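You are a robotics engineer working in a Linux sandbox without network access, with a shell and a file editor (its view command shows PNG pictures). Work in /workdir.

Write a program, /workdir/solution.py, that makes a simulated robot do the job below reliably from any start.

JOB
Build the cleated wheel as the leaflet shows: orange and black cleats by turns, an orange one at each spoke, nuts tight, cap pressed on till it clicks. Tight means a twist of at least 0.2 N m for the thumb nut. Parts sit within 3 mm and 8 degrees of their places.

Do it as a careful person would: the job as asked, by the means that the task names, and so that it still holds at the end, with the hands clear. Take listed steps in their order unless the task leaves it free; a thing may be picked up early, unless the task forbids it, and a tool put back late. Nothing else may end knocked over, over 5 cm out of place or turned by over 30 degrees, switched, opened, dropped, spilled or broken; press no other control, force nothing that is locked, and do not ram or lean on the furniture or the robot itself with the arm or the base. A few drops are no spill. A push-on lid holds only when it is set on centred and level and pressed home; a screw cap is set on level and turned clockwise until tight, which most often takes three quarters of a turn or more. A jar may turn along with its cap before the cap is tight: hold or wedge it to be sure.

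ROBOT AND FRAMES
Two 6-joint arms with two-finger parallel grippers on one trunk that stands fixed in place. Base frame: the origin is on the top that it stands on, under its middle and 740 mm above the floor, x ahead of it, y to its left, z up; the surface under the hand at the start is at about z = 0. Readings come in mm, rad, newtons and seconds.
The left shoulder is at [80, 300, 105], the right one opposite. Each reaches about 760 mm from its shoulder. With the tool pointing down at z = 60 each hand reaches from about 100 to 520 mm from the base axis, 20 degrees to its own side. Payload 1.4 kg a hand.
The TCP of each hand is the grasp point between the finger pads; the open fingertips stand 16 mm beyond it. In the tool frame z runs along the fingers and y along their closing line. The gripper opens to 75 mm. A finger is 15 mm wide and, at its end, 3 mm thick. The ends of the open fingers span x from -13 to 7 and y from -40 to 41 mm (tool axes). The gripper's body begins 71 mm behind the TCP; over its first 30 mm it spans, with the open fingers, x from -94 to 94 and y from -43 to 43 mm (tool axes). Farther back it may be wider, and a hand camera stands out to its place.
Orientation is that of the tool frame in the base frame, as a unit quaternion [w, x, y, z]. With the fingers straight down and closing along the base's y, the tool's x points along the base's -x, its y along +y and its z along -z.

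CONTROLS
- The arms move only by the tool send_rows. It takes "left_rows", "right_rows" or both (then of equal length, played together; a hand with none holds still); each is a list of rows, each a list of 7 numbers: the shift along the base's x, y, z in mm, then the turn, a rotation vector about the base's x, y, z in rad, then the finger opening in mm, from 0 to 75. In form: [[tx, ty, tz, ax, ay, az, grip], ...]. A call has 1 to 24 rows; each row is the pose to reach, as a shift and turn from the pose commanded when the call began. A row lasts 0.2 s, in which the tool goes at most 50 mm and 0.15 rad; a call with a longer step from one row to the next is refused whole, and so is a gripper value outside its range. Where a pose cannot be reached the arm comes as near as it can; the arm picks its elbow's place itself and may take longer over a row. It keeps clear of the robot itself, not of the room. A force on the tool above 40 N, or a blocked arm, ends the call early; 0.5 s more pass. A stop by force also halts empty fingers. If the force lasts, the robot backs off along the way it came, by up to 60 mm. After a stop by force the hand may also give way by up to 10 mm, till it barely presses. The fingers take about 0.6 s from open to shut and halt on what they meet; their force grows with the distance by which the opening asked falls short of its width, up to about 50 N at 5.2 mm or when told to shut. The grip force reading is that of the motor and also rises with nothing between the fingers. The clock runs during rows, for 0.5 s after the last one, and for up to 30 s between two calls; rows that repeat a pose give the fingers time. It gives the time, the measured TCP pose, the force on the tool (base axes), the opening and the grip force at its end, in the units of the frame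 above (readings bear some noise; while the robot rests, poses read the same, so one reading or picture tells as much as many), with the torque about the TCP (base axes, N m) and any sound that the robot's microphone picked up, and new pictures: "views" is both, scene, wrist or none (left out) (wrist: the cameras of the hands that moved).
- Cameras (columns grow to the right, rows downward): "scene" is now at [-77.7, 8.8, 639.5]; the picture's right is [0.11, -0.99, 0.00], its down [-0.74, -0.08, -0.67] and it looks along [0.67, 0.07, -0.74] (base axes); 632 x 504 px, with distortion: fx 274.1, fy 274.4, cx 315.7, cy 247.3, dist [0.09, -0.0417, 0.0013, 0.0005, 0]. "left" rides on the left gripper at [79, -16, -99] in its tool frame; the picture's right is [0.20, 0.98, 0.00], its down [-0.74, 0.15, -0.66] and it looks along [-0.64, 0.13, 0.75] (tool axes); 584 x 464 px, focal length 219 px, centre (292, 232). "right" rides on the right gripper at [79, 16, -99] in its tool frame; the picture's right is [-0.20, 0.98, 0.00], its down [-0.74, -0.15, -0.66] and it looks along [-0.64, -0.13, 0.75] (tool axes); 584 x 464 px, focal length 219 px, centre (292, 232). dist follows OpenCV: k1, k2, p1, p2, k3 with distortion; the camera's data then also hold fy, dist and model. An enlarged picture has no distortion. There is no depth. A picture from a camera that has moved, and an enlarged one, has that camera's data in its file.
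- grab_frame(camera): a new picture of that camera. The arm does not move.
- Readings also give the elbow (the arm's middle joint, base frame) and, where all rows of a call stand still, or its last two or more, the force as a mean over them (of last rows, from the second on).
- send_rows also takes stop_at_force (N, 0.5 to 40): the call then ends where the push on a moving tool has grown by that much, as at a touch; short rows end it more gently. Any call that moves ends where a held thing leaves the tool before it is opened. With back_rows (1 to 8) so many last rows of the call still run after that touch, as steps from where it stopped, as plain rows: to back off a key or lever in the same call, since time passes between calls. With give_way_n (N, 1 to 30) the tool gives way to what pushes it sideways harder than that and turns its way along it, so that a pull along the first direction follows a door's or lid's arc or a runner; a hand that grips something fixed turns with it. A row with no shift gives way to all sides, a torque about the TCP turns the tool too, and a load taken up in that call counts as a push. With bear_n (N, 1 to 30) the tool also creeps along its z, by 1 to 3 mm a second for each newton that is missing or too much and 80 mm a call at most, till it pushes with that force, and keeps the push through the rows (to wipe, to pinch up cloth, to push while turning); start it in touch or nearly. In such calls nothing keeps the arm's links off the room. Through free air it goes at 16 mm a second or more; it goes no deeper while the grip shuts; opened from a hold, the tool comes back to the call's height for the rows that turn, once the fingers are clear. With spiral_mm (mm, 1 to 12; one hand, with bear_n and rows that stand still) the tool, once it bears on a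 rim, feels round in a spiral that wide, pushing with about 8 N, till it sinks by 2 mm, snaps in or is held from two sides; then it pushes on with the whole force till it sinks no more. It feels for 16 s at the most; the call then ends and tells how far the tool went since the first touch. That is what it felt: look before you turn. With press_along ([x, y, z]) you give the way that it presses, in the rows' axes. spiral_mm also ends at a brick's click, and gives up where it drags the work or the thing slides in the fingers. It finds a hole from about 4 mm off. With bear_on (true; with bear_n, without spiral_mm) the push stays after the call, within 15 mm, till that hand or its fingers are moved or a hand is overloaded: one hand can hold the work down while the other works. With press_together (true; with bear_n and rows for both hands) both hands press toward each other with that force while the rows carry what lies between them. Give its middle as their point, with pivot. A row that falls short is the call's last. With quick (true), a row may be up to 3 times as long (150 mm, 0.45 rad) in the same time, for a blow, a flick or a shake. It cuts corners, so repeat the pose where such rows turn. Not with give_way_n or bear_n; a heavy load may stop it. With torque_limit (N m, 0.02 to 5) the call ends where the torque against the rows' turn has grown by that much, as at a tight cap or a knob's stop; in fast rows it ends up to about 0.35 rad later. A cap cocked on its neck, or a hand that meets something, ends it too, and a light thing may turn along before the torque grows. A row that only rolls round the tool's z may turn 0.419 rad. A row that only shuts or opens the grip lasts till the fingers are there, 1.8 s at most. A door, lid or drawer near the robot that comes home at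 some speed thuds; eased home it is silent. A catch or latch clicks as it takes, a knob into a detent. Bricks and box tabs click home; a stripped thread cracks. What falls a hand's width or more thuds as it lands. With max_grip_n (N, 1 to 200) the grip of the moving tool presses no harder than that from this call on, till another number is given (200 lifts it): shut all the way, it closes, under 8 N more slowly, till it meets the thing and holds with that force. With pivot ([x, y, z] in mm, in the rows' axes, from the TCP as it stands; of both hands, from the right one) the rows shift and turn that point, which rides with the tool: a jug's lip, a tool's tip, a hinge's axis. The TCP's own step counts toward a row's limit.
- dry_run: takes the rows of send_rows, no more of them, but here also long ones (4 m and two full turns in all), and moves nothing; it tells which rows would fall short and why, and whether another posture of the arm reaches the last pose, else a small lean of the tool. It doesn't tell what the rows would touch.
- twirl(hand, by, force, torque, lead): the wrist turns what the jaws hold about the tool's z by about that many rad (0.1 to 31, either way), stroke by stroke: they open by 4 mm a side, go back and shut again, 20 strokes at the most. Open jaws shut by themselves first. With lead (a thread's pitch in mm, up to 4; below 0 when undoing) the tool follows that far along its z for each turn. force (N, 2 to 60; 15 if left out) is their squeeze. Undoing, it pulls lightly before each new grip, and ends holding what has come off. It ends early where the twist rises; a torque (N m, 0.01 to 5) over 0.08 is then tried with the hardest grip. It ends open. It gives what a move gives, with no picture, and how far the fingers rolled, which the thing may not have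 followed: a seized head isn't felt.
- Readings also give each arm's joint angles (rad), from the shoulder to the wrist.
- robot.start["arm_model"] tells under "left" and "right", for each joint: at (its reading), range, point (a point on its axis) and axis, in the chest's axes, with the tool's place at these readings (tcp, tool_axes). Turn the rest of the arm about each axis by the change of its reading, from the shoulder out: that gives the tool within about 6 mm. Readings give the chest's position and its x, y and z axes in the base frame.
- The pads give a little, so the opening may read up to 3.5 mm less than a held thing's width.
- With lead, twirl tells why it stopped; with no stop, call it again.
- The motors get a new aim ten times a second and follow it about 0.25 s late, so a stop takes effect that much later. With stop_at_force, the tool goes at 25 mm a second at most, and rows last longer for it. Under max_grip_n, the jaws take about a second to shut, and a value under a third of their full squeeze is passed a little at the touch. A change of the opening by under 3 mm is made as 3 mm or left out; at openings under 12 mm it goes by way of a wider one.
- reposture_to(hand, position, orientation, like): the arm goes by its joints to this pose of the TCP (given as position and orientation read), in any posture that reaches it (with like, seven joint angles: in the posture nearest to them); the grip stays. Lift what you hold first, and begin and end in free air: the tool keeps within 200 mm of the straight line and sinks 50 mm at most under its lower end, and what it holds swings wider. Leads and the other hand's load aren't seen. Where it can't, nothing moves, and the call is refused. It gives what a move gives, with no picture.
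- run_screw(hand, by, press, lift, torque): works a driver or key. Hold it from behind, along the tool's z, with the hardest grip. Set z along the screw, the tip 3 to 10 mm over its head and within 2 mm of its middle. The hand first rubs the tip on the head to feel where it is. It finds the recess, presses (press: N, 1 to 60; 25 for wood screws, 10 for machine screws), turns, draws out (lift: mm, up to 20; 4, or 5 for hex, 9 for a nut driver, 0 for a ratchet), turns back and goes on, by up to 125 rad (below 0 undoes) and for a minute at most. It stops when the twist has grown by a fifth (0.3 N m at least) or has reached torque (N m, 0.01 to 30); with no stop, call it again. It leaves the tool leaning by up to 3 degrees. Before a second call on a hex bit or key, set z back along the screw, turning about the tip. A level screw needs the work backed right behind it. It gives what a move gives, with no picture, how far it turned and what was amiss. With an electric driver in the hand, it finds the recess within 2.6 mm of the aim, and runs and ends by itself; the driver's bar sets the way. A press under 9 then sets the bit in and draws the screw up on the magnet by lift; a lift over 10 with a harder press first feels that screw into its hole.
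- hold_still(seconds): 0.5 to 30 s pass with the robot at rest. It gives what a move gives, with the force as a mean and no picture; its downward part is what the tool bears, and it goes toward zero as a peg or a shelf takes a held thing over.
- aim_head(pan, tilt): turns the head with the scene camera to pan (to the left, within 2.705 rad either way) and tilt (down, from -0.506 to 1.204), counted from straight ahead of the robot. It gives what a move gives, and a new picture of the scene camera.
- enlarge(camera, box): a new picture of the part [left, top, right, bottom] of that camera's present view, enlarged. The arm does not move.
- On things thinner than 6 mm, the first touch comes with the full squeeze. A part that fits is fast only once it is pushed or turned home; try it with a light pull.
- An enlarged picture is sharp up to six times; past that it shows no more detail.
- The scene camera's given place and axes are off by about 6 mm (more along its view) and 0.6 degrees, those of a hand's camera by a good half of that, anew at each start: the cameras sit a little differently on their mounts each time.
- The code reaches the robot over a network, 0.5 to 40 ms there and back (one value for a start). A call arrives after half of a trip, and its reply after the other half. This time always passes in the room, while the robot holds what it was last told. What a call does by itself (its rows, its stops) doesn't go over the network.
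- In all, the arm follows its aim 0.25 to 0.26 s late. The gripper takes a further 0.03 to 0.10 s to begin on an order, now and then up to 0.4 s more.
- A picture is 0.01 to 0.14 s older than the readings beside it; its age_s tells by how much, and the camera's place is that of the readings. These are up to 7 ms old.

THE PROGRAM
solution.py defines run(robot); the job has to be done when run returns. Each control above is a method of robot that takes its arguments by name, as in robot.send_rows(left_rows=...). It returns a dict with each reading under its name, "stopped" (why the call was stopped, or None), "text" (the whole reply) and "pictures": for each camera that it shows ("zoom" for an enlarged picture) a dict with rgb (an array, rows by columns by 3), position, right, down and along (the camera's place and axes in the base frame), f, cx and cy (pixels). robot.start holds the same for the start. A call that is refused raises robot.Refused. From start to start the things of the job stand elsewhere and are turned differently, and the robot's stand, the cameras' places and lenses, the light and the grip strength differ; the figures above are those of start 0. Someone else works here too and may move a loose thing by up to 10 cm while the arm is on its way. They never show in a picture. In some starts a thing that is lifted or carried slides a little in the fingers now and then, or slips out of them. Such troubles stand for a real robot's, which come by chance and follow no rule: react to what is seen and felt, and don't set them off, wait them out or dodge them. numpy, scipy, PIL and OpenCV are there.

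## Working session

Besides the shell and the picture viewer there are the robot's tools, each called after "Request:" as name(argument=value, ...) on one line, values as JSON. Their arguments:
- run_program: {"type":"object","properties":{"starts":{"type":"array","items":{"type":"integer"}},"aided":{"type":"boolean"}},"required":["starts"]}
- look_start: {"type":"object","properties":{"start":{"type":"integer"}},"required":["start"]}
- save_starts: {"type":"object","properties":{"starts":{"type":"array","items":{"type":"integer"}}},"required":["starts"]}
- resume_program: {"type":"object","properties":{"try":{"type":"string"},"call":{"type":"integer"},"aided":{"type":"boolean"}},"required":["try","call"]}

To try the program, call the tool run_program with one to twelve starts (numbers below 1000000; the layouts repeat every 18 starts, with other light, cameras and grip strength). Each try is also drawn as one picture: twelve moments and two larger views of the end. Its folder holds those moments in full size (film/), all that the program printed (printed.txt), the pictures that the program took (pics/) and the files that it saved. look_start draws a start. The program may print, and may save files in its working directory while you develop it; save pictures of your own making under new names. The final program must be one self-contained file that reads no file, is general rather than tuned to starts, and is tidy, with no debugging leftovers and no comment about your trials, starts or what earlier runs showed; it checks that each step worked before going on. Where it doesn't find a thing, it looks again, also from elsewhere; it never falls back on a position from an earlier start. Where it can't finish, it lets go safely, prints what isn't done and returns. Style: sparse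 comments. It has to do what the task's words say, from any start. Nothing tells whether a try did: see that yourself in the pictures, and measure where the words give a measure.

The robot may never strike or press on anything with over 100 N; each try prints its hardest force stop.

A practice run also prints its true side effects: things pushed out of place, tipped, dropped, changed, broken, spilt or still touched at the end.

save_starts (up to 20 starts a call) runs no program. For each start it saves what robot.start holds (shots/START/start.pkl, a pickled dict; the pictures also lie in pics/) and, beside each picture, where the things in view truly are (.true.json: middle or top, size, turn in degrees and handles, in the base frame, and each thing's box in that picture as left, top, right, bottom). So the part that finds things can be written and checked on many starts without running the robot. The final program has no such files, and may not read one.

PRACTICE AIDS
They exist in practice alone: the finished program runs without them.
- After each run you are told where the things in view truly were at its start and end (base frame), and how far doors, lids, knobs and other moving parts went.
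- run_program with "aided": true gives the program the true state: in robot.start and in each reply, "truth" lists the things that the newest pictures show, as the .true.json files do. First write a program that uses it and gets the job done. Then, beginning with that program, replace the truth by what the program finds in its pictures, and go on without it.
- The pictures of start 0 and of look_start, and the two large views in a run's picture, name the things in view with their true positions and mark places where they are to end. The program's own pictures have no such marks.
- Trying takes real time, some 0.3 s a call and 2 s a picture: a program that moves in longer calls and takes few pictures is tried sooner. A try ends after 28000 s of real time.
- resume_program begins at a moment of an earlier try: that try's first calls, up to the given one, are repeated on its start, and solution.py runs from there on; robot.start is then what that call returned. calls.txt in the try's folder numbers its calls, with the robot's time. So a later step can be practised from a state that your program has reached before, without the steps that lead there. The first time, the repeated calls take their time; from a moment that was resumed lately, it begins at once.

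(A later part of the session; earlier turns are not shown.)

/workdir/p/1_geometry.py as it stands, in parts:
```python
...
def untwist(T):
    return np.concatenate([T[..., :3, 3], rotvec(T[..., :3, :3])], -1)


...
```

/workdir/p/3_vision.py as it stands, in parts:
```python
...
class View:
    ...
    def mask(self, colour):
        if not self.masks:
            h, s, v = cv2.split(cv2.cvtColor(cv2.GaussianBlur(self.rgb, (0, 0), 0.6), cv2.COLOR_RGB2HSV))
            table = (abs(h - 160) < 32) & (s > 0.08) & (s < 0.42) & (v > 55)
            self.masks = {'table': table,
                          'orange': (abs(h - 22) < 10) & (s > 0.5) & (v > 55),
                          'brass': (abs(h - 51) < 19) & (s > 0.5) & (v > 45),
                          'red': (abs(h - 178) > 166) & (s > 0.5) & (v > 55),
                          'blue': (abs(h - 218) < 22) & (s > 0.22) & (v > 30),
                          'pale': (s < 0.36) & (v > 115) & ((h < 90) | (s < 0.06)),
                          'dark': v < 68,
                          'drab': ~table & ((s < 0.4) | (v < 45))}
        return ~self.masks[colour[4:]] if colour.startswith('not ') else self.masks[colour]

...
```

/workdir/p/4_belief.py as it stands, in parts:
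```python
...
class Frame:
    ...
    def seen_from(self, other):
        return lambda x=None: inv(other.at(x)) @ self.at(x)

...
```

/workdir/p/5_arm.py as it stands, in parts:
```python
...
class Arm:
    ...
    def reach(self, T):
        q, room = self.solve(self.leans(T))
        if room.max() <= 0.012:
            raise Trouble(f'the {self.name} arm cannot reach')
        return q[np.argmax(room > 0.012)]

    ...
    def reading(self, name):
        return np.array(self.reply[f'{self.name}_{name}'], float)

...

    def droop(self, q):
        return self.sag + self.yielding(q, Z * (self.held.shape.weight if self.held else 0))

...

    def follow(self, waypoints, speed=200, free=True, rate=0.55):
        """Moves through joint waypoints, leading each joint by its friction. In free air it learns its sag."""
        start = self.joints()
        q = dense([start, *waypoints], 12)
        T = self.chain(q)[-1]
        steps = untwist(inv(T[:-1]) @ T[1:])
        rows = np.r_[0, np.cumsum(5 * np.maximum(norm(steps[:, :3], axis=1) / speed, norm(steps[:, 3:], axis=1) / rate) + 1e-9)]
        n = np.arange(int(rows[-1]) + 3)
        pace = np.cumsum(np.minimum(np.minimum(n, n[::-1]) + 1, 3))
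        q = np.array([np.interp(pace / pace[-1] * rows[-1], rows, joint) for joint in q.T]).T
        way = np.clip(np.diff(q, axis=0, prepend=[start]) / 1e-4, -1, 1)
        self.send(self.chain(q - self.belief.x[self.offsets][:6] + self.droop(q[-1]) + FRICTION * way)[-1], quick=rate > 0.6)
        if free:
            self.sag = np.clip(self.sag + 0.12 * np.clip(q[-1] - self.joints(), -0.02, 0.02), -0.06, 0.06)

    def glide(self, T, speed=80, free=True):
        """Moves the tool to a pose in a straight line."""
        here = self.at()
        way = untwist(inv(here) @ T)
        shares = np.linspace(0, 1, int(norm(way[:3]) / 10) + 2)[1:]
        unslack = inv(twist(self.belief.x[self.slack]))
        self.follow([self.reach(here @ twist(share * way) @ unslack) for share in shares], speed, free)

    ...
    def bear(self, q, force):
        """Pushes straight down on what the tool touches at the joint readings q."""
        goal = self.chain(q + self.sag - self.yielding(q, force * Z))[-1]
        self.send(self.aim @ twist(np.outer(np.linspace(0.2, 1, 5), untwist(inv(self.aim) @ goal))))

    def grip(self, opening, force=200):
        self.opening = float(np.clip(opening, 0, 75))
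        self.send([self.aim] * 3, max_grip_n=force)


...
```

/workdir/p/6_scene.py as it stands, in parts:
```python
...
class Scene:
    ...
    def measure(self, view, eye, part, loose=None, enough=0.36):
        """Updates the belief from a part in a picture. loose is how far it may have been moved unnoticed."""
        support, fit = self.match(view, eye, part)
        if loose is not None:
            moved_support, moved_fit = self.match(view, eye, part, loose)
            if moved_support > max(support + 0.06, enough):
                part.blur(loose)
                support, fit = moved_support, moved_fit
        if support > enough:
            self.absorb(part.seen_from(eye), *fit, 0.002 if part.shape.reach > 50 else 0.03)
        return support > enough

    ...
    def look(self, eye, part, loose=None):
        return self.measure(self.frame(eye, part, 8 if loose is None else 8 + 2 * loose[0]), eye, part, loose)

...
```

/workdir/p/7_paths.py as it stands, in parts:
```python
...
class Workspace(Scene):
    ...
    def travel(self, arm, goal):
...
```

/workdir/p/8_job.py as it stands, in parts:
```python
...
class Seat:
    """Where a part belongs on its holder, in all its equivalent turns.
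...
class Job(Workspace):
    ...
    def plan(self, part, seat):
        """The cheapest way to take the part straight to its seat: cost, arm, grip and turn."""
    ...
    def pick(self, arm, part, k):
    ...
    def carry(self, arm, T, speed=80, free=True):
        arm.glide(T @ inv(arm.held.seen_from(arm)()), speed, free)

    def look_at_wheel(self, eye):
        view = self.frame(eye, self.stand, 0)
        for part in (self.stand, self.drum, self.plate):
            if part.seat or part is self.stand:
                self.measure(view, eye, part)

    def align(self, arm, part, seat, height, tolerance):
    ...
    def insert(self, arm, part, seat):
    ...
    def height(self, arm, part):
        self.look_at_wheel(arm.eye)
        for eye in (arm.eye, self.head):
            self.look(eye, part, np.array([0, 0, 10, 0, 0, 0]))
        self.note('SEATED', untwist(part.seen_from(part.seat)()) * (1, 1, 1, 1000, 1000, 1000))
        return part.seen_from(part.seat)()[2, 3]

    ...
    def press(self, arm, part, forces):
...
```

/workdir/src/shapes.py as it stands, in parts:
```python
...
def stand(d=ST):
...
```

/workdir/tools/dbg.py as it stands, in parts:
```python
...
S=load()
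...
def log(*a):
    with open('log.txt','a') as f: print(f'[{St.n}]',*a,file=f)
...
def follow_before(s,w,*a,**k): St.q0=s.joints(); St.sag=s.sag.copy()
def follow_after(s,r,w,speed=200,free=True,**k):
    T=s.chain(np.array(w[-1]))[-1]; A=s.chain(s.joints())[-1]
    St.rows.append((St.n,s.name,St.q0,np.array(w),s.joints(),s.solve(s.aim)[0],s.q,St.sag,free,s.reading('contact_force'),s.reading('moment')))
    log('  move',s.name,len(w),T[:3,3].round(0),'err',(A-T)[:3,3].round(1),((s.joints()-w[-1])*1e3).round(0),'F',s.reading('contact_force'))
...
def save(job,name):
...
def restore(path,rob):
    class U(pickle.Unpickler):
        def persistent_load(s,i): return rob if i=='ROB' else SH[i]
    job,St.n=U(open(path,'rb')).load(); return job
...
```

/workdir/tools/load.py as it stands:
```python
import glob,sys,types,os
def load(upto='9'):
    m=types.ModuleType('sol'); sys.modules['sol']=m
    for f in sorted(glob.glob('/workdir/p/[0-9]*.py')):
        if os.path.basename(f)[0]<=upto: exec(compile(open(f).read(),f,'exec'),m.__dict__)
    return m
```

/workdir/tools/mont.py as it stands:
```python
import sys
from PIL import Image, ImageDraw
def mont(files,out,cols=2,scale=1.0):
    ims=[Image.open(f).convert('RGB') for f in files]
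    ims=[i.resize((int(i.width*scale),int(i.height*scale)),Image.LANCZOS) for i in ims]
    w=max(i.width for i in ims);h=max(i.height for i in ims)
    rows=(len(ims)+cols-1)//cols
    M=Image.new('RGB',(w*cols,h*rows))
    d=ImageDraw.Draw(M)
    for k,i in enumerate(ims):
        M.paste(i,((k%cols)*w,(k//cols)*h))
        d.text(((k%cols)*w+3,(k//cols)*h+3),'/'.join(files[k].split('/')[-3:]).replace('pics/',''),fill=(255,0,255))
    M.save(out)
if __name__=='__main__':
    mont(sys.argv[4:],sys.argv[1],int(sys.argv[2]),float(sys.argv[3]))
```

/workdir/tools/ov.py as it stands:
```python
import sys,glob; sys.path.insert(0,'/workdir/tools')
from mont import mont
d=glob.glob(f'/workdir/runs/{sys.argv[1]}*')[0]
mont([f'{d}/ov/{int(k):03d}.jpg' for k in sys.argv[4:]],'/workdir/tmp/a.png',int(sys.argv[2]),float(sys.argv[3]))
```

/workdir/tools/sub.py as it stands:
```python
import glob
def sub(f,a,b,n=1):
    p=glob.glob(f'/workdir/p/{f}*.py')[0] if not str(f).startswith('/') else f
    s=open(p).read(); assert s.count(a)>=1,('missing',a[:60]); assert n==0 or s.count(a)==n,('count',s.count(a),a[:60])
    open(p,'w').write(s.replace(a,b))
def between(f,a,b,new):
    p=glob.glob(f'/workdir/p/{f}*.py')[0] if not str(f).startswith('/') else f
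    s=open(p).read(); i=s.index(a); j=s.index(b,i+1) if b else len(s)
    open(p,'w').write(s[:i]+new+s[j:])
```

Request:
resume_program(try="020_start0", call=926)

```text
start 0: the program ran to its end; ended at 1175 s after 207 calls; force stops 0; side effects: sand bearing is still touched; picture: runs/024_start0/film.png
truly, at the start (base frame, mm): wheel drum middle [252.0, 250.0, 23.0], turned -95.0 degrees; tall cleat middle [355.0, -171.0, 27.0], turned -82.0 degrees; low cleat middle [368.0, -270.0, 27.0], turned -82.0 degrees; tall cleat middle [361.0, -220.0, 27.0], turned -82.0 degrees; low cleat middle [374.0, -319.0, 27.0], turned -82.0 degrees; tall cleat middle [404.0, -164.0, 27.0], turned -82.0 degrees; low cleat middle [417.0, -263.0, 27.0], turned -82.0 degrees; tall cleat middle [411.0, -213.0, 27.0], turned -82.0 degrees; low cleat middle [424.0, -313.0, 27.0], turned -82.0 degrees; tall cleat middle [454.0, -157.0, 27.0], turned -82.0 degrees; low cleat middle [467.0, -256.0, 27.0], turned -82.0 degrees; tall cleat middle [460.0, -207.0, 27.0], turned -82.0 degrees; low cleat middle [474.0, -306.0, 27.0], turned -82.0 degrees; clamp plate middle [292.0, 446.0, 8.0], turned -114.0 degrees; flanged bearing middle [470.0, 240.0, 11.0], turned -83.0 degrees; thumb nut middle [261.0, -339.0, 13.0], turned -65.0 degrees
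truly, at the end (base frame, mm): wheel drum middle [275.0, -75.0, 58.0], turned -90.0 degrees; tall cleat middle [196.0, -75.0, 58.0], turned -180.0 degrees; low cleat middle [209.0, -38.0, 58.0], turned 150.0 degrees; tall cleat middle [235.0, -143.0, 58.0], turned -120.0 degrees; low cleat middle [209.0, -113.0, 58.0], turned -150.0 degrees; tall cleat middle [313.0, -7.0, 58.0], turned 60.0 degrees; tall cleat middle [314.0, -143.0, 58.0], turned -60.0 degrees; low cleat middle [275.0, -150.0, 58.0], turned -89.0 degrees; tall cleat middle [235.0, -8.0, 58.0], turned 120.0 degrees; low cleat middle [274.0, -1.0, 58.0], turned 91.0 degrees; clamp plate middle [275.0, -76.0, 89.0], turned 150.0 degrees; flanged bearing middle [275.0, -75.0, 129.0], turned -143.0 degrees; thumb nut middle [299.0, -117.0, 98.0], turned -68.0 degrees; thumb nut middle [299.0, -33.0, 98.0], turned -178.0 degrees; thumb nut middle [397.0, -387.0, 13.0], turned -102.0 degrees; hub cap middle [391.0, 199.0, 8.0], turned -119.0 degrees
Traceback (most recent call last):
  File "/workdir/tools/dbg.py", line 74, in run
    try: f(Rob(robot))
         ~^^^^^^^^^^^^
  File "solution.py", line 11, in main
    job.install(job.bearing,S.Seat(job.stand,S.up(83.5),24,46,36))
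    ~~~~~~~~~~~^^^^^^^^^^^^^^^^^^^^^^^^^^^^^^^^^^^^^^^^^^^^^^^^^^^
  File "/workdir/p/8_job.py", line 180, in install
    self.insert(arm, part, seat)
    ~~~~~~~~~~~^^^^^^^^^^^^^^^^^
  File "/workdir/p/8_job.py", line 108, in insert
    raise Trouble(f'the {part.shape.name} does not go in')
sol.Trouble: the bearing does not go in
```

```bash
cd /workdir; grep -v -e creep -e move -e "stand " -e "clamp pl" -e "drum " runs/024_start0/log.txt | cut -c1-170
```

```text
[927]   grip right (38,) 37.7 0.1
[928] PLAN thumb nut 0.8489212351495071 right 18 0.0
[931]   match#1 right thumb nut  sup 0.42 n 108 chi 2.4 [ 0.4 -0.1  1.9  0.2 -1.4  0.1]
[931]   match#2 right thumb nut loose sup 0.42 n 108 chi 2.2 [ 0.5 -0.1  2.   0.6 -1.   2.3]
[933]   match#3 right thumb nut  sup 0.50 n 111 chi 0.1 [ 0.1  0.1 -0.1  1.9  0.5 -0. ]
[933]   match#4 right thumb nut loose sup 0.50 n 111 chi 0.1 [ 0.1  0.1 -0.   1.9  0.4  1.2]
[935]   match#5 right thumb nut  sup 0.53 n 113 chi 0.6 [ 0.3 -0.1 -0.3  1.9  0.9 -0.1]
[937]   grip right (0,) 24.9 50.2
[939]   match#6 right thumb nut  sup 0.56 n 107 chi 0.1 [-0.3  0.1  0.1  4.8  4.4  0.7]
[939]   match#7 right thumb nut loose sup 0.55 n 107 chi 0.0 [-0.3  0.1  0.1  5.8  6.3  2.3]
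[943]   match#8 right thumb nut  sup 0.17 n 114 chi 0.3 [0.  0.3 0.5 2.4 4.  0.9]
[943]   match#9 right thumb nut loose sup 0.17 n 114 chi 0.1 [0.  0.4 0.5 4.  6.3 2.8]
[945]   match#12 right thumb nut  sup 0.17 n 114 chi 0.2 [0.1 0.2 0.3 1.9 3.3 0.6]
[945] miss [-0.34 -0.6  41.14 -0.73  5.34 -4.3 ]
[948]   match#15 right thumb nut  sup 0.16 n 114 chi 0.1 [ 0.   0.1  0.1  2.3  2.2 -0.1]
[948] miss [-0.42  0.99 31.24  3.51  1.89 -4.07]
[951]   match#18 right thumb nut  sup 0.17 n 114 chi 0.0 [ 0.   0.   0.   1.7  2.  -0.1]
[951] miss [-0.38 -1.23 19.87  0.78  3.19  4.2 ]
[957]   match#21 right thumb nut  sup 0.16 n 114 chi 0.0 [ 0.   0.  -0.   2.1  2.6 -0.2]
[957] miss [ 0.16  0.49 19.09  0.36  1.41  0.32]
[958] PECK [-0.38 -0.41  6.67  8.21  5.    2.35]
[959] DOWN [-0.17 -0.15  6.28  7.54  3.15  2.03]
[960]   match#22 right thumb nut  sup 0.14 n 114 chi 0.3 [ 0.2  0.3 -0.1  2.8 -1.  -0. ]
[960]   match#23 right thumb nut loose sup 0.14 n 114 chi 0.0 [ 0.1  0.4 -0.1  5.3 -0.4  0.3]
[961]   grip right (np.float64(34.9),) 34.8 0.1
[962]   grip right (36,) 34.8 0.1
[964]   grip right (0, 30) 25.2 28.1
[965] STROKE 49 [ 0.15 -0.1   0.02] 5.999999999999986
[966]   grip right (36,) 36.0 0.1
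[968]   grip right (0, 30) 25.2 27.5
[969] STROKE 49 [-0.07  0.13  0.05] 5.333333333333329
[970]   grip right (36,) 36.0 0.1
[972]   grip right (0, 30) 25.2 28.0
[973] STROKE 49 [0.   0.08 0.04] 4.666666666666643
[974]   grip right (36,) 36.0 0.1
[976]   grip right (0, 30) 25.2 29.2
[977] STROKE 49 [ 0.02 -0.01  0.02] 3.9999999999999716
[978]   grip right (36,) 36.0 0.0
[980]   grip right (0, 30) 25.2 27.8
[981] STROKE 49 [-0.02 -0.02  0.02] 3.3333333333333144
[982]   grip right (36,) 36.0 0.0
[984]   grip right (0, 30) 24.9 27.8
[985] STROKE 49 [0.04 0.02 0.04] 2.6666666666666288
[986]   grip right (36,) 36.0 0.1
[988]   grip right (0, 30) 24.9 28.1
[989] STROKE 49 [-0.01  0.16  0.03] 1.9999999999999574
[990]   grip right (36,) 36.0 0.1
[992]   grip right (0, 30) 24.9 27.2
[993] STROKE 49 [ 0.   -0.13  0.03] 1.3333333333333002
[994]   grip right (36,) 36.0 0.0
[996]   grip right (0, 30) 24.9 26.8
[997] STROKE 49 [-0.13  0.19  0.03] 0.6666666666666146
[998]   grip right (36,) 36.0 0.1
[1000]   grip right (0, 30) 24.9 28.4
[1001] STROKE 49 [ 0.02 -0.09  0.23] 1.4210854715202004e-14
[1002]   grip right (36,) 36.0 0.0
[1004]   grip right (0, 200) 24.9 50.6
[1012] TWISTS [np.float64(0.3), np.float64(0.32), np.float64(0.3), np.float64(0.2), np.float64(0.22), np.float64(0.3), np.float64(0.22), np.float64(0.34)]
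[1013]   grip right (38,) 37.7 0.0
[1016]   match#26 right thumb nut  sup 0.50 n 109 chi 0.5 [ 0.1 -0.1  0.2  0.7 -4.1  0.1]
[1016]   match#27 right thumb nut loose sup 0.49 n 109 chi 0.4 [ 0.2 -0.1  0.4  0.6 -4.2  0. ]
[1017]   match#28 scene thumb nut  sup 0.43 n 100 chi 0.2 [0.1 0.  0.1 1.6 1.7 0. ]
[1017]   match#29 scene thumb nut loose sup 0.43 n 100 chi 0.2 [ 0.1 -0.   0.2  1.7  1.7  0. ]
[1017] SEATED [ 0.03 -0.09  0.07  0.82 -0.55 -0.  ]
[1017] CHECKPOINT  1017 cpu 4
[1017] PLAN bearing 1.3499429793710607 left 2 20.000000000000046
[1021]   match#30 left bearing  sup 0.68 n 193 chi 4.6 [ 0.3 -0.5 -2.7  1.4  3.4  0.2]
[1021]   match#31 left bearing loose sup 0.68 n 193 chi 4.2 [ 0.3 -0.5 -2.7  1.7  3.4  2.1]
[1023]   match#32 left bearing  sup 0.72 n 196 chi 2.6 [ 1.1  0.1 -2.   1.2  1.   0.1]
[1023]   match#33 left bearing loose sup 0.72 n 196 chi 2.5 [ 1.1  0.1 -2.   1.1  1.1  0.9]
[1025]   match#34 left bearing  sup 0.78 n 201 chi 1.1 [ 0.9 -0.1 -1.1  1.4  1.3  0.2]
[1026]   grip left (0,) 34.8 50.3
[1028]   match#35 left bearing  sup 0.65 n 192 chi 0.8 [ 1.   0.1 -1.   2.9  3.4  0. ]
[1028]   match#36 left bearing loose sup 0.64 n 192 chi 0.3 [ 1.1  0.1 -1.   3.1  3.1 -0.2]
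[1030]   match#37 left bearing  sup 0.76 n 191 chi 0.6 [ 0.9  0.1 -0.8  0.1  1.8 -0. ]
[1030]   match#38 left bearing loose sup 0.76 n 191 chi 0.2 [ 0.9  0.1 -0.8  0.2  2.1 -0.1]
[1032]   match#41 left bearing  sup 0.76 n 191 chi 0.5 [ 0.8  0.1 -0.7 -0.3  0.9  0. ]
[1032] miss [-1.38 -3.69 55.75 -0.84  4.9   5.48]
[1036]   match#44 left bearing  sup 0.77 n 191 chi 0.5 [ 0.9  0.2 -0.7 -0.3  0.2  0. ]
[1036] miss [-1.24  0.95 43.35  2.64  9.12 -0.82]
[1039]   match#47 left bearing  sup 0.74 n 191 chi 0.5 [ 0.8  0.2 -0.7  0.2  0.6  0. ]
[1039] miss [-1.18 -2.03 37.5  -2.7   5.56  0.64]
[1049]   match#50 left bearing  sup 0.76 n 191 chi 0.5 [ 0.8  0.1 -0.7 -0.5  0.5  0. ]
[1049] miss [ 0.07  2.16 41.16  0.71  5.32  2.25]
[1059]   match#53 left bearing  sup 0.75 n 191 chi 0.4 [ 0.7  0.1 -0.6  0.6  0.6  0. ]
[1059] miss [-1.31 -0.95 38.69  1.23 13.53  4.78]
[1069]   match#56 left bearing  sup 0.76 n 190 chi 0.5 [ 0.7  0.1 -0.6 -0.1  0.6  0. ]
[1069] miss [-0.89  0.47 41.27  5.99 20.01  7.9 ]
[1075] PECK [ -0.57  -0.07  34.66   2.09 -13.21  -3.92]
[1078]   match#59 left bearing  sup 0.75 n 191 chi 0.5 [ 0.8  0.1 -0.6  0.1  0.6  0.1]
[1078] miss [-0.76 -0.28 34.22  0.96 15.29  2.52]
[1089]   match#62 left bearing  sup 0.75 n 191 chi 0.4 [ 0.7  0.1 -0.6  0.3  0.3  0. ]
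[1089] miss [-0.64 -0.94 41.83 -1.17 11.3  -2.02]
[1095]   match#65 left bearing  sup 0.76 n 191 chi 0.4 [ 0.7  0.1 -0.6  0.1  0.7  0. ]
[1095] miss [ 0.31  0.45 39.97 -0.43 10.99 -2.07]
[1096] PECK [ -0.4    0.07  34.44   3.46 -20.2    3.41]
[1099]   match#68 left bearing  sup 0.76 n 191 chi 0.4 [ 0.7  0.1 -0.5  0.1  0.8  0. ]
[1099] miss [-0.78  0.18 34.98  1.89  8.58 -3.52]
[1104]   match#71 left bearing  sup 0.77 n 191 chi 0.4 [ 0.7  0.1 -0.6 -0.4  0.9  0. ]
[1104] miss [-0.58  0.01 42.44  0.03  0.28  3.83]
[1105] PECK [ -0.61  -0.25  33.99   0.71 -11.78   0.  ]
[1108]   match#74 left bearing  sup 0.77 n 191 chi 0.4 [ 0.6  0.1 -0.5 -0.2  0.7  0. ]
[1108] miss [-0.57  0.04 34.18  0.24 14.3   0.26]
[1111]   match#77 left bearing  sup 0.76 n 191 chi 0.4 [ 0.6  0.1 -0.5  0.1  0.4  0. ]
[1111] miss [ 0.09  0.1  41.3   0.82  0.   -1.21]
[1112] PECK [ -0.54  -0.14  34.17  -1.37 -17.02   4.06]
[1115]   match#80 left bearing  sup 0.77 n 191 chi 0.4 [ 0.6  0.1 -0.5  0.2  1.3  0. ]
[1115] miss [-0.77  0.07 35.92  0.06 10.16  2.5 ]
[1119]   match#83 left bearing  sup 0.78 n 191 chi 0.4 [ 0.6  0.1 -0.5 -0.2  0.9  0. ]
[1119] miss [ 0.19  0.04 41.64 -0.6  -5.95  3.5 ]
[1120] PECK [ -0.43   0.13  34.4    0.19 -14.03   2.13]
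[1123]   match#86 left bearing  sup 0.76 n 191 chi 0.4 [ 0.6  0.1 -0.5  0.   1.5  0. ]
[1123] miss [ 1.1  -0.17 39.7   0.35  0.01  1.09]
[1132]   match#89 left bearing  sup 0.75 n 191 chi 0.4 [ 0.5  0.1 -0.5 -0.7  1.7  0. ]
[1132] miss [ 0.07  0.17 40.24  1.75 -3.25  2.91]
[1133] PECK [ -0.16   0.29  34.48   2.83 -17.31  -1.36]
[1133] Traceback (most recent call last):
  File "/workdir/tools/dbg.py", line 74, in run
    try: f(Rob(robot))
         ~^^^^^^^^^^^^
  File "solution.py", line 11, in main
    job.install(job.bearing,S.Seat(job.stand,S.up(83.5),24,46,36))
    ~~~~~~~~~~~^^^^^^^^^^^^^^^^^^^^^^^^^^^^^^^^^^^^^^^^^^^^^^^^^^^
  File "/workdir/p/8_job.py", line 180, in install
    self.insert(arm, part, seat)
    ~~~~~~~~~~~^^^^^^^^^^^^^^^^^
  File "/workdir/p/8_job.py", line 108, in insert
    raise Trouble(f'the {part.shape.name} does not go in')
sol.Trouble: the bearing does not go in

[1133] cpu 10
```

```bash
cd /workdir && grep -B1 PECK runs/024_start0/log.txt | cut -c1-170; python tools/ov.py 024 3 0.8 6 8 22 34 87 89
```

```text
[958]   move right 2 [298. -29. 124.] err [-0.6  0.4  0.1] [  5.  -8.  11. -11.   6.   3.] F [ 0.9 -0.1 -1.3]
[958] PECK [-0.38 -0.41  6.67  8.21  5.    2.35]
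--
[1075]   move left 2 [274. -68. 139.] err [-0.5  0.8  8.6] [  1. -13. -14.  13.   1.  -4.] F [ 0.8 -1.1  3.6]
[1075] PECK [ -0.57  -0.07  34.66   2.09 -13.21  -3.92]
--
[1096]   move left 2 [274. -68. 139.] err [-0.5  0.9  8.3] [  2. -21.   1.   0.   6.   4.] F [ 0.2 -0.4  2.4]
[1096] PECK [ -0.4    0.07  34.44   3.46 -20.2    3.41]
--
[1105]   move left 2 [274. -68. 139.] err [-0.7  0.7  7.9] [  1. -12. -13.  13.   1.   1.] F [-0.3  0.4  2.4]
[1105] PECK [ -0.61  -0.25  33.99   0.71 -11.78   0.  ]
--
[1112]   move left 2 [274. -69. 140.] err [-0.5  0.9  8. ] [ -0. -18.  -3.   4.   1.   4.] F [ 1.5 -0.9  2.1]
[1112] PECK [ -0.54  -0.14  34.17  -1.37 -17.02   4.06]
--
[1120]   move left 2 [273. -69. 140.] err [-0.2  0.8  8.3] [ -0. -13. -11.  11.   1.   2.] F [ 0.5 -0.4  1.3]
[1120] PECK [ -0.43   0.13  34.4    0.19 -14.03   2.13]
--
[1133]   move left 2 [274. -68. 140.] err [-0.1  0.7  8.4] [  1. -16.  -7.   6.   3.  -2.] F [-0.5  0.9  2.5]
[1133] PECK [ -0.16   0.29  34.48   2.83 -17.31  -1.36]
```

View /workdir/tmp/a.png

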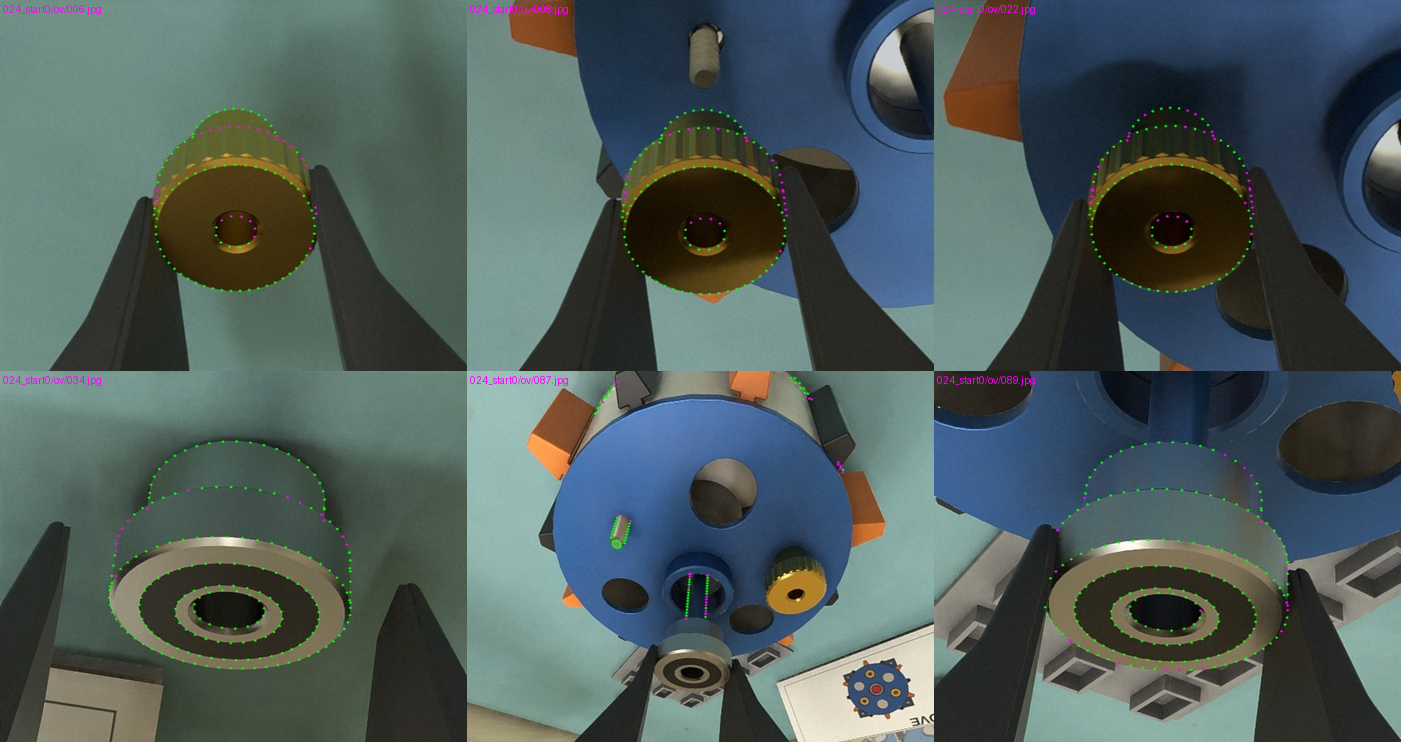

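```bash
cd /workdir && cat > tmp/e.py <<'E'
import sys; sys.path.insert(0,'tools')
from sub import *
sub(3,"'brass': (abs(h - 51) < 19) & (s > 0.5) & (v > 45)","'brass': (abs(h - 51) < 19) & (s > 0.5) & (v > 20)")
E
python tmp/e.py
cat > solution.py <<'E'
import sys; sys.path.insert(0,'/workdir/tools')
def run(robot):
    import dbg
    from dbg import S,log,np,K
    @dbg.guard
    def main(r):
        job=dbg.restore('/workdir/runs/024_start0/ck/1017.pkl',r)
        part=job.bearing; seat=S.Seat(job.stand,S.up(83.5),24,46,36)
        cost,arm,k,seat.local=job.plan(part,seat)
        job.pick(arm,part,k)
        job.travel(arm, arm.reach(seat.at() @ S.up(seat.over + 10) @ S.inv(part.seen_from(arm)())))
        job.look(arm.eye, part, S.SLIPPED)
        job.align(arm, part, seat, seat.over, 3)
        job.carry(arm, seat.at() @ S.up(seat.entry + 4), 40)
        job.align(arm, part, seat, seat.entry + 4, 0.5)
        job.look_at_wheel(job.head); job.look(job.head,part)
        def st(tag): log(tag,S.untwist(part.seen_from(seat)())*K,arm.reading('contact_force'),arm.reading('moment'))
        st('HEAD')
        dbg.save(job,'over')
        job.carry(arm, seat.at() @ S.up(seat.entry-8), 20, free=False); st('PECK')
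        dbg.save(job,'on')
        for f in (3,5,7,10,13):
            arm.bear(arm.q,f); st('BEAR%d'%f)
            if part.seen_from(seat)()[2,3]<30: break
        job.look(arm.eye,part,S.SLIPPED); job.look(job.head,part,S.SLIPPED); st('END')
    main(robot)
E
```

```text
(no output)
```

Request:
resume_program(try="024_start0", call=1017)

```text
start 0: the program ran to its end; ended at 1124 s after 37 calls; force stops 0; side effects: sand bearing is still touched; picture: runs/025_start0/film.png
truly, at the start (base frame, mm): wheel drum middle [252.0, 250.0, 23.0], turned -95.0 degrees; tall cleat middle [355.0, -171.0, 27.0], turned -82.0 degrees; low cleat middle [368.0, -270.0, 27.0], turned -82.0 degrees; tall cleat middle [361.0, -220.0, 27.0], turned -82.0 degrees; low cleat middle [374.0, -319.0, 27.0], turned -82.0 degrees; tall cleat middle [404.0, -164.0, 27.0], turned -82.0 degrees; low cleat middle [417.0, -263.0, 27.0], turned -82.0 degrees; tall cleat middle [411.0, -213.0, 27.0], turned -82.0 degrees; low cleat middle [424.0, -313.0, 27.0], turned -82.0 degrees; tall cleat middle [454.0, -157.0, 27.0], turned -82.0 degrees; low cleat middle [467.0, -256.0, 27.0], turned -82.0 degrees; tall cleat middle [460.0, -207.0, 27.0], turned -82.0 degrees; low cleat middle [474.0, -306.0, 27.0], turned -82.0 degrees; clamp plate middle [292.0, 446.0, 8.0], turned -114.0 degrees; flanged bearing middle [470.0, 240.0, 11.0], turned -83.0 degrees; thumb nut middle [261.0, -339.0, 13.0], turned -65.0 degrees
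truly, at the end (base frame, mm): wheel drum middle [275.0, -75.0, 58.0], turned -90.0 degrees; tall cleat middle [196.0, -75.0, 58.0], turned -180.0 degrees; low cleat middle [209.0, -38.0, 58.0], turned 150.0 degrees; tall cleat middle [235.0, -143.0, 58.0], turned -120.0 degrees; low cleat middle [209.0, -113.0, 58.0], turned -150.0 degrees; tall cleat middle [313.0, -7.0, 58.0], turned 60.0 degrees; low cleat middle [340.0, -37.0, 58.0], turned 30.0 degrees; tall cleat middle [314.0, -143.0, 58.0], turned -60.0 degrees; low cleat middle [275.0, -150.0, 58.0], turned -89.0 degrees; tall cleat middle [235.0, -8.0, 58.0], turned 120.0 degrees; low cleat middle [274.0, -1.0, 58.0], turned 91.0 degrees; clamp plate middle [275.0, -76.0, 89.0], turned 150.0 degrees; flanged bearing middle [275.0, -75.0, 126.0], turned -142.0 degrees; thumb nut middle [299.0, -117.0, 98.0], turned -68.0 degrees; thumb nut middle [299.0, -33.0, 98.0], turned -178.0 degrees; thumb nut middle [397.0, -387.0, 13.0], turned -102.0 degrees
```

```bash
cd /workdir; tail -45 runs/025_start0/log.txt | cut -c1-170
```

```text
[1030]   match#8 left bearing  sup 0.76 n 190 chi 0.4 [ 0.7  0.1 -0.6 -0.6  1.4  0. ]
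[1030]   match#9 left bearing loose sup 0.76 n 190 chi 0.1 [ 0.7  0.1 -0.6 -0.6  1.7  0. ]
[1031]   match#10 left stand  sup 0.62 n 113 chi 4.1 [ 0.5  2.   0.8 -0.2 -4.5 -1.1]
[1031]   match left drum hidden
[1031]   match#11 left clamp plate  sup 0.74 n 407 chi 2.1 [-0.3  0.4  0.3 -3.7 -1.7  2.3]
[1032]   match#12 left bearing  sup 0.77 n 190 chi 0.3 [ 0.7  0.1 -0.6  0.1  0.9  0. ]
[1032] miss [-1.15 -2.4  55.53 -0.39  5.79  3.05]
[1033]   move left 1 [275. -67. 160.] err [-0.6 -0.6 -2.9] [ 2. 12. -8.  8.  1.  4.] F [-0.1 -1.3 -0.5]
[1034] creep [0.65 0.34 2.93] [-0.    0.   -0.45  0.45 -0.   -0.  ] [ 3.7  0.6 -0.5 -0.1  2.3  2.7]
[1035] creep [0.55 0.47 3.02] [-0.   0.  -0.6  0.6 -0.  -0. ] [ 0.1 -1.7  1.8 -1.2  0.   0.1]
[1036] creep [0.58 0.38 2.81] [-0.    0.   -0.75  0.75 -0.   -0.  ] [-0.   1.  -0.8  0.9 -0.  -0. ]
[1037] creep [0.57 0.35 3.01] [-0.   0.  -0.9  0.9 -0.  -0. ] [ 0.5  0.1 -0.6  0.5 -0.6 -1.4]
[1038] creep [0.62 0.37 2.9 ] [-0.    0.   -1.05  1.05 -0.   -0.  ] [0. 0. 0. 0. 0. 0.]
[1039] creep [0.6  0.37 2.9 ] [-0.   0.  -1.2  1.2 -0.  -0. ] [ 0.9 -0.3  1.6 -1.4  0.3  0.8]
[1040] creep [0.66 0.44 3.19] [-0.    0.   -1.35  1.35 -0.   -0.  ] [0. 0. 0. 0. 0. 0.]
[1041] creep [0.64 0.44 3.19] [-0.   0.  -1.5  1.5 -0.  -0. ] [ 0.7 -0.4 -4.8  3.2  0.2  0.6]
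[1042]   match#13 left stand  sup 0.57 n 99 chi 7.6 [ 1.2 -1.7  0.4 -0.6 -0.6  0.7]
[1042]   match left drum hidden
[1042]   match#14 left clamp plate  sup 0.74 n 401 chi 1.2 [ 0.2 -0.2  0.3 -2.2 -1.9  1.3]
[1043]   match#15 left bearing  sup 0.77 n 190 chi 0.4 [ 0.7  0.1 -0.6 -0.3  0.6  0. ]
[1043] miss [-0.01  0.7  43.87  2.87 10.    3.75]
[1044]   move left 1 [274. -68. 154.] err [-0.6  0.1 -2.1] [ 2.  7. -3.  5.  1. -2.] F [ 0.6 -0.7  0. ]
[1045]   match#16 left stand  sup 0.57 n 97 chi 0.7 [-0.3 -0.3  0.2  0.3  1.4  1. ]
[1045]   match left drum hidden
[1045]   match#17 left clamp plate  sup 0.73 n 397 chi 0.9 [-0.  -0.   0.4 -1.8 -2.  -0.8]
[1046]   match#18 left bearing  sup 0.74 n 190 chi 0.4 [ 0.7  0.1 -0.6  0.1  0.6  0. ]
[1046] miss [-0.45 -0.34 37.62  1.87  8.83 -2.75]
[1047]   match#19 scene stand  sup 0.68 n 278 chi 0.8 [-0.  -0.2  0.  -0.7  0.2 -0.2]
[1047]   match scene drum hidden
[1047]   match#20 scene clamp plate  sup 0.70 n 374 chi 1.1 [ 0.1  0.3 -0.  -2.  -0.1  0.2]
[1048]   match#21 scene bearing  sup 0.65 n 96 chi 1.0 [ 1.1  0.  -0.9  0.6  1.1  0.2]
[1048] HEAD [ 0.59 -0.23 36.9   2.27  9.53 -2.71] [ 0.6 -0.7  0. ] [-0.03  0.   -0.04]
[1048] CHECKPOINT over 1048 cpu 2
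[1049]   move left 1 [273. -67. 143.] err [ 0.2 -0.2  6. ] [ -1.  -4. -18.  13.  -1.   3.] F [ 0.9 -1.2  2.9]
[1049] PECK [ 0.51 -0.04 34.16 -2.38 -8.64  2.87] [ 0.9 -1.2  2.9] [ 0.   -0.04  0.02]
[1049] CHECKPOINT on 1049 cpu 2
[1050] BEAR3 [ -0.01   0.02  33.4   -1.54 -11.75   3.89] [0.1 0.3 0.7] [-0.02 -0.01  0.01]
[1051] BEAR5 [-0.38  0.03 31.12 -1.6  -9.8   3.79] [-0.1  0.4  2.8] [-0.06  0.    0.02]
[1052] BEAR7 [-0.4   0.24 29.25  0.24 -8.89  4.73] [ 0.  -1.2  5.2] [-0.03 -0.02 -0.01]
[1053]   match#22 left bearing  sup 0.76 n 190 chi 0.0 [-0.1  0.   0.1 -0.1  0.6  0. ]
[1053]   match#23 left bearing loose sup 0.76 n 190 chi 0.0 [-0.2 -0.   0.1 -0.2  1.6 -0. ]
[1054]   match#24 scene bearing  sup 0.61 n 89 chi 2.2 [ 1.   0.1  0.3 -0.6 -0.3  0. ]
[1054]   match#25 scene bearing loose sup 0.61 n 89 chi 0.2 [ 0.8 -0.2  0.7 -4.8 -2.2 -0.7]
[1054] END [ 0.46  0.4  29.41 -0.02 -8.88  4.74] [ 0.  -1.2  5.2] [-0.03 -0.02 -0.01]
[1054] cpu 3
```

```bash
cd /workdir && cat > tmp/e.py <<'E'
import sys; sys.path.insert(0,'tools')
from sub import *
sub(6,"0.002 if part.shape.reach > 50 else 0.03","0.002 if part.shape.reach > 50 else 0.015")
sub(5,"def follow(self, waypoints, speed=200, free=True, rate=0.55):","def follow(self, waypoints, speed=200, push=None, rate=0.55):")
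sub(5,'''"""Moves through joint waypoints, leading each joint by its friction. In free air it learns its sag."""''','''"""Moves through joint waypoints, leading each joint by its friction. push is a downward force, in touch."""''')
sub(5,"self.droop(q[-1]) + FRICTION","self.droop(q[-1], push or 0) + FRICTION")
sub(5,"        if free:\n","        if push is None:\n")
sub(5,"def droop(self, q):","def droop(self, q, push=0):")
sub(5,"Z * (self.held.shape.weight if self.held else 0))","Z * ((self.held.shape.weight if self.held else 0) - push))")
sub(5,"def glide(self, T, speed=80, free=True):","def glide(self, T, speed=80, push=None):")
sub(5,"for share in shares], speed, free)","for share in shares], speed, push)")
sub(8,"free=False","push=0",0)
sub(8,"speed=80, free=True","speed=80, push=None")
sub(8,"speed, free)","speed, push)")
E
python tmp/e.py
sed -i 's/def follow_after(s,r,w,speed=200,free=True,\*\*k):/def follow_after(s,r,w,speed=200,push=None,**k):\n    free=push is None/' tools/dbg.py
cat > solution.py <<'E'
import sys; sys.path.insert(0,'/workdir/tools')
def run(robot):
    import dbg
    from dbg import S,log,np,K
    @dbg.guard
    def main(r):
        job=dbg.restore('/workdir/runs/025_start0/ck/1049.pkl',r)
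        part=job.bearing; seat=S.Seat(job.stand,S.up(83.5),24,46,36); arm=job.arms[0]
        seat.local=min(seat.poses,key=lambda T:S.norm(S.untwist(S.inv(job.stand.at()@T)@part.at())[3:]))
        def st(tag): log(tag,S.untwist(part.seen_from(seat)())*K,arm.reading('contact_force'),arm.reading('moment'))
        def lower(most):
            f=0
            while f<=most:
                now=part.seen_from(seat)()[2,3]
                job.carry(arm,seat.at()@S.up(now-6),20,f); st('LOW %d'%f)
                if now-part.seen_from(seat)()[2,3]<3: f+=3
            job.look(arm.eye,part,S.SLIPPED); job.look(job.head,part,S.SLIPPED); st('END')
            arm.bear(arm.q,0)
            arm.grip(arm.reading('opening')+10); arm.held=None
            part.put(seat.local,S.SEATED,seat.holder); part.seat=seat
            arm.glide(S.up(50)@arm.at()); job.height(arm,part)
        lower(15)
        dbg.save(job,'bearing')
        part=job.cap; seat=S.Seat(job.stand,S.up(106),24,24,13.5)
        cost,arm,k,seat.local=job.plan(part,seat)
        job.pick(arm,part,k)
        job.travel(arm, arm.reach(seat.at() @ S.up(seat.over + 10) @ S.inv(part.seen_from(arm)())))
        job.look(arm.eye, part, S.SLIPPED)
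        job.align(arm, part, seat, seat.over, 3)
        job.look(job.head,part)
        job.carry(arm, seat.at() @ S.up(seat.entry + 4), 40)
        job.align(arm, part, seat, seat.entry + 4, 0.5)
        lower(3)
        dbg.save(job,'cap')
        job.press(arm, part, (8, 14, 20, 26, 32))
        job.height(arm,part)
    main(robot)
E
```

```text
(no output)
```

Request:
resume_program(try="025_start0", call=1049)

```text
start 0: the program ran to its end; ended at 1201 s after 83 calls; force stops 0; side effects: none; picture: runs/026_start0/film.png
truly, at the start (base frame, mm): wheel drum middle [252.0, 250.0, 23.0], turned -95.0 degrees; tall cleat middle [355.0, -171.0, 27.0], turned -82.0 degrees; low cleat middle [368.0, -270.0, 27.0], turned -82.0 degrees; tall cleat middle [361.0, -220.0, 27.0], turned -82.0 degrees; low cleat middle [374.0, -319.0, 27.0], turned -82.0 degrees; tall cleat middle [404.0, -164.0, 27.0], turned -82.0 degrees; low cleat middle [417.0, -263.0, 27.0], turned -82.0 degrees; tall cleat middle [411.0, -213.0, 27.0], turned -82.0 degrees; low cleat middle [424.0, -313.0, 27.0], turned -82.0 degrees; tall cleat middle [454.0, -157.0, 27.0], turned -82.0 degrees; low cleat middle [467.0, -256.0, 27.0], turned -82.0 degrees; tall cleat middle [460.0, -207.0, 27.0], turned -82.0 degrees; low cleat middle [474.0, -306.0, 27.0], turned -82.0 degrees; clamp plate middle [292.0, 446.0, 8.0], turned -114.0 degrees; flanged bearing middle [470.0, 240.0, 11.0], turned -83.0 degrees; thumb nut middle [261.0, -339.0, 13.0], turned -65.0 degrees
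truly, at the end (base frame, mm): wheel drum middle [275.0, -75.0, 58.0], turned -90.0 degrees; tall cleat middle [196.0, -75.0, 58.0], turned -180.0 degrees; low cleat middle [209.0, -38.0, 58.0], turned 150.0 degrees; low cleat middle [340.0, -112.0, 58.0], turned -29.0 degrees; tall cleat middle [235.0, -143.0, 58.0], turned -120.0 degrees; low cleat middle [209.0, -113.0, 58.0], turned -150.0 degrees; tall cleat middle [313.0, -7.0, 58.0], turned 60.0 degrees; low cleat middle [340.0, -37.0, 58.0], turned 30.0 degrees; tall cleat middle [314.0, -143.0, 58.0], turned -60.0 degrees; low cleat middle [275.0, -150.0, 58.0], turned -89.0 degrees; tall cleat middle [235.0, -8.0, 58.0], turned 120.0 degrees; low cleat middle [274.0, -1.0, 58.0], turned 91.0 degrees; clamp plate middle [275.0, -76.0, 89.0], turned 150.0 degrees; flanged bearing middle [275.0, -75.0, 96.0], turned -142.0 degrees; thumb nut middle [299.0, -117.0, 98.0], turned -68.0 degrees; thumb nut middle [299.0, -33.0, 98.0], turned -178.0 degrees
```

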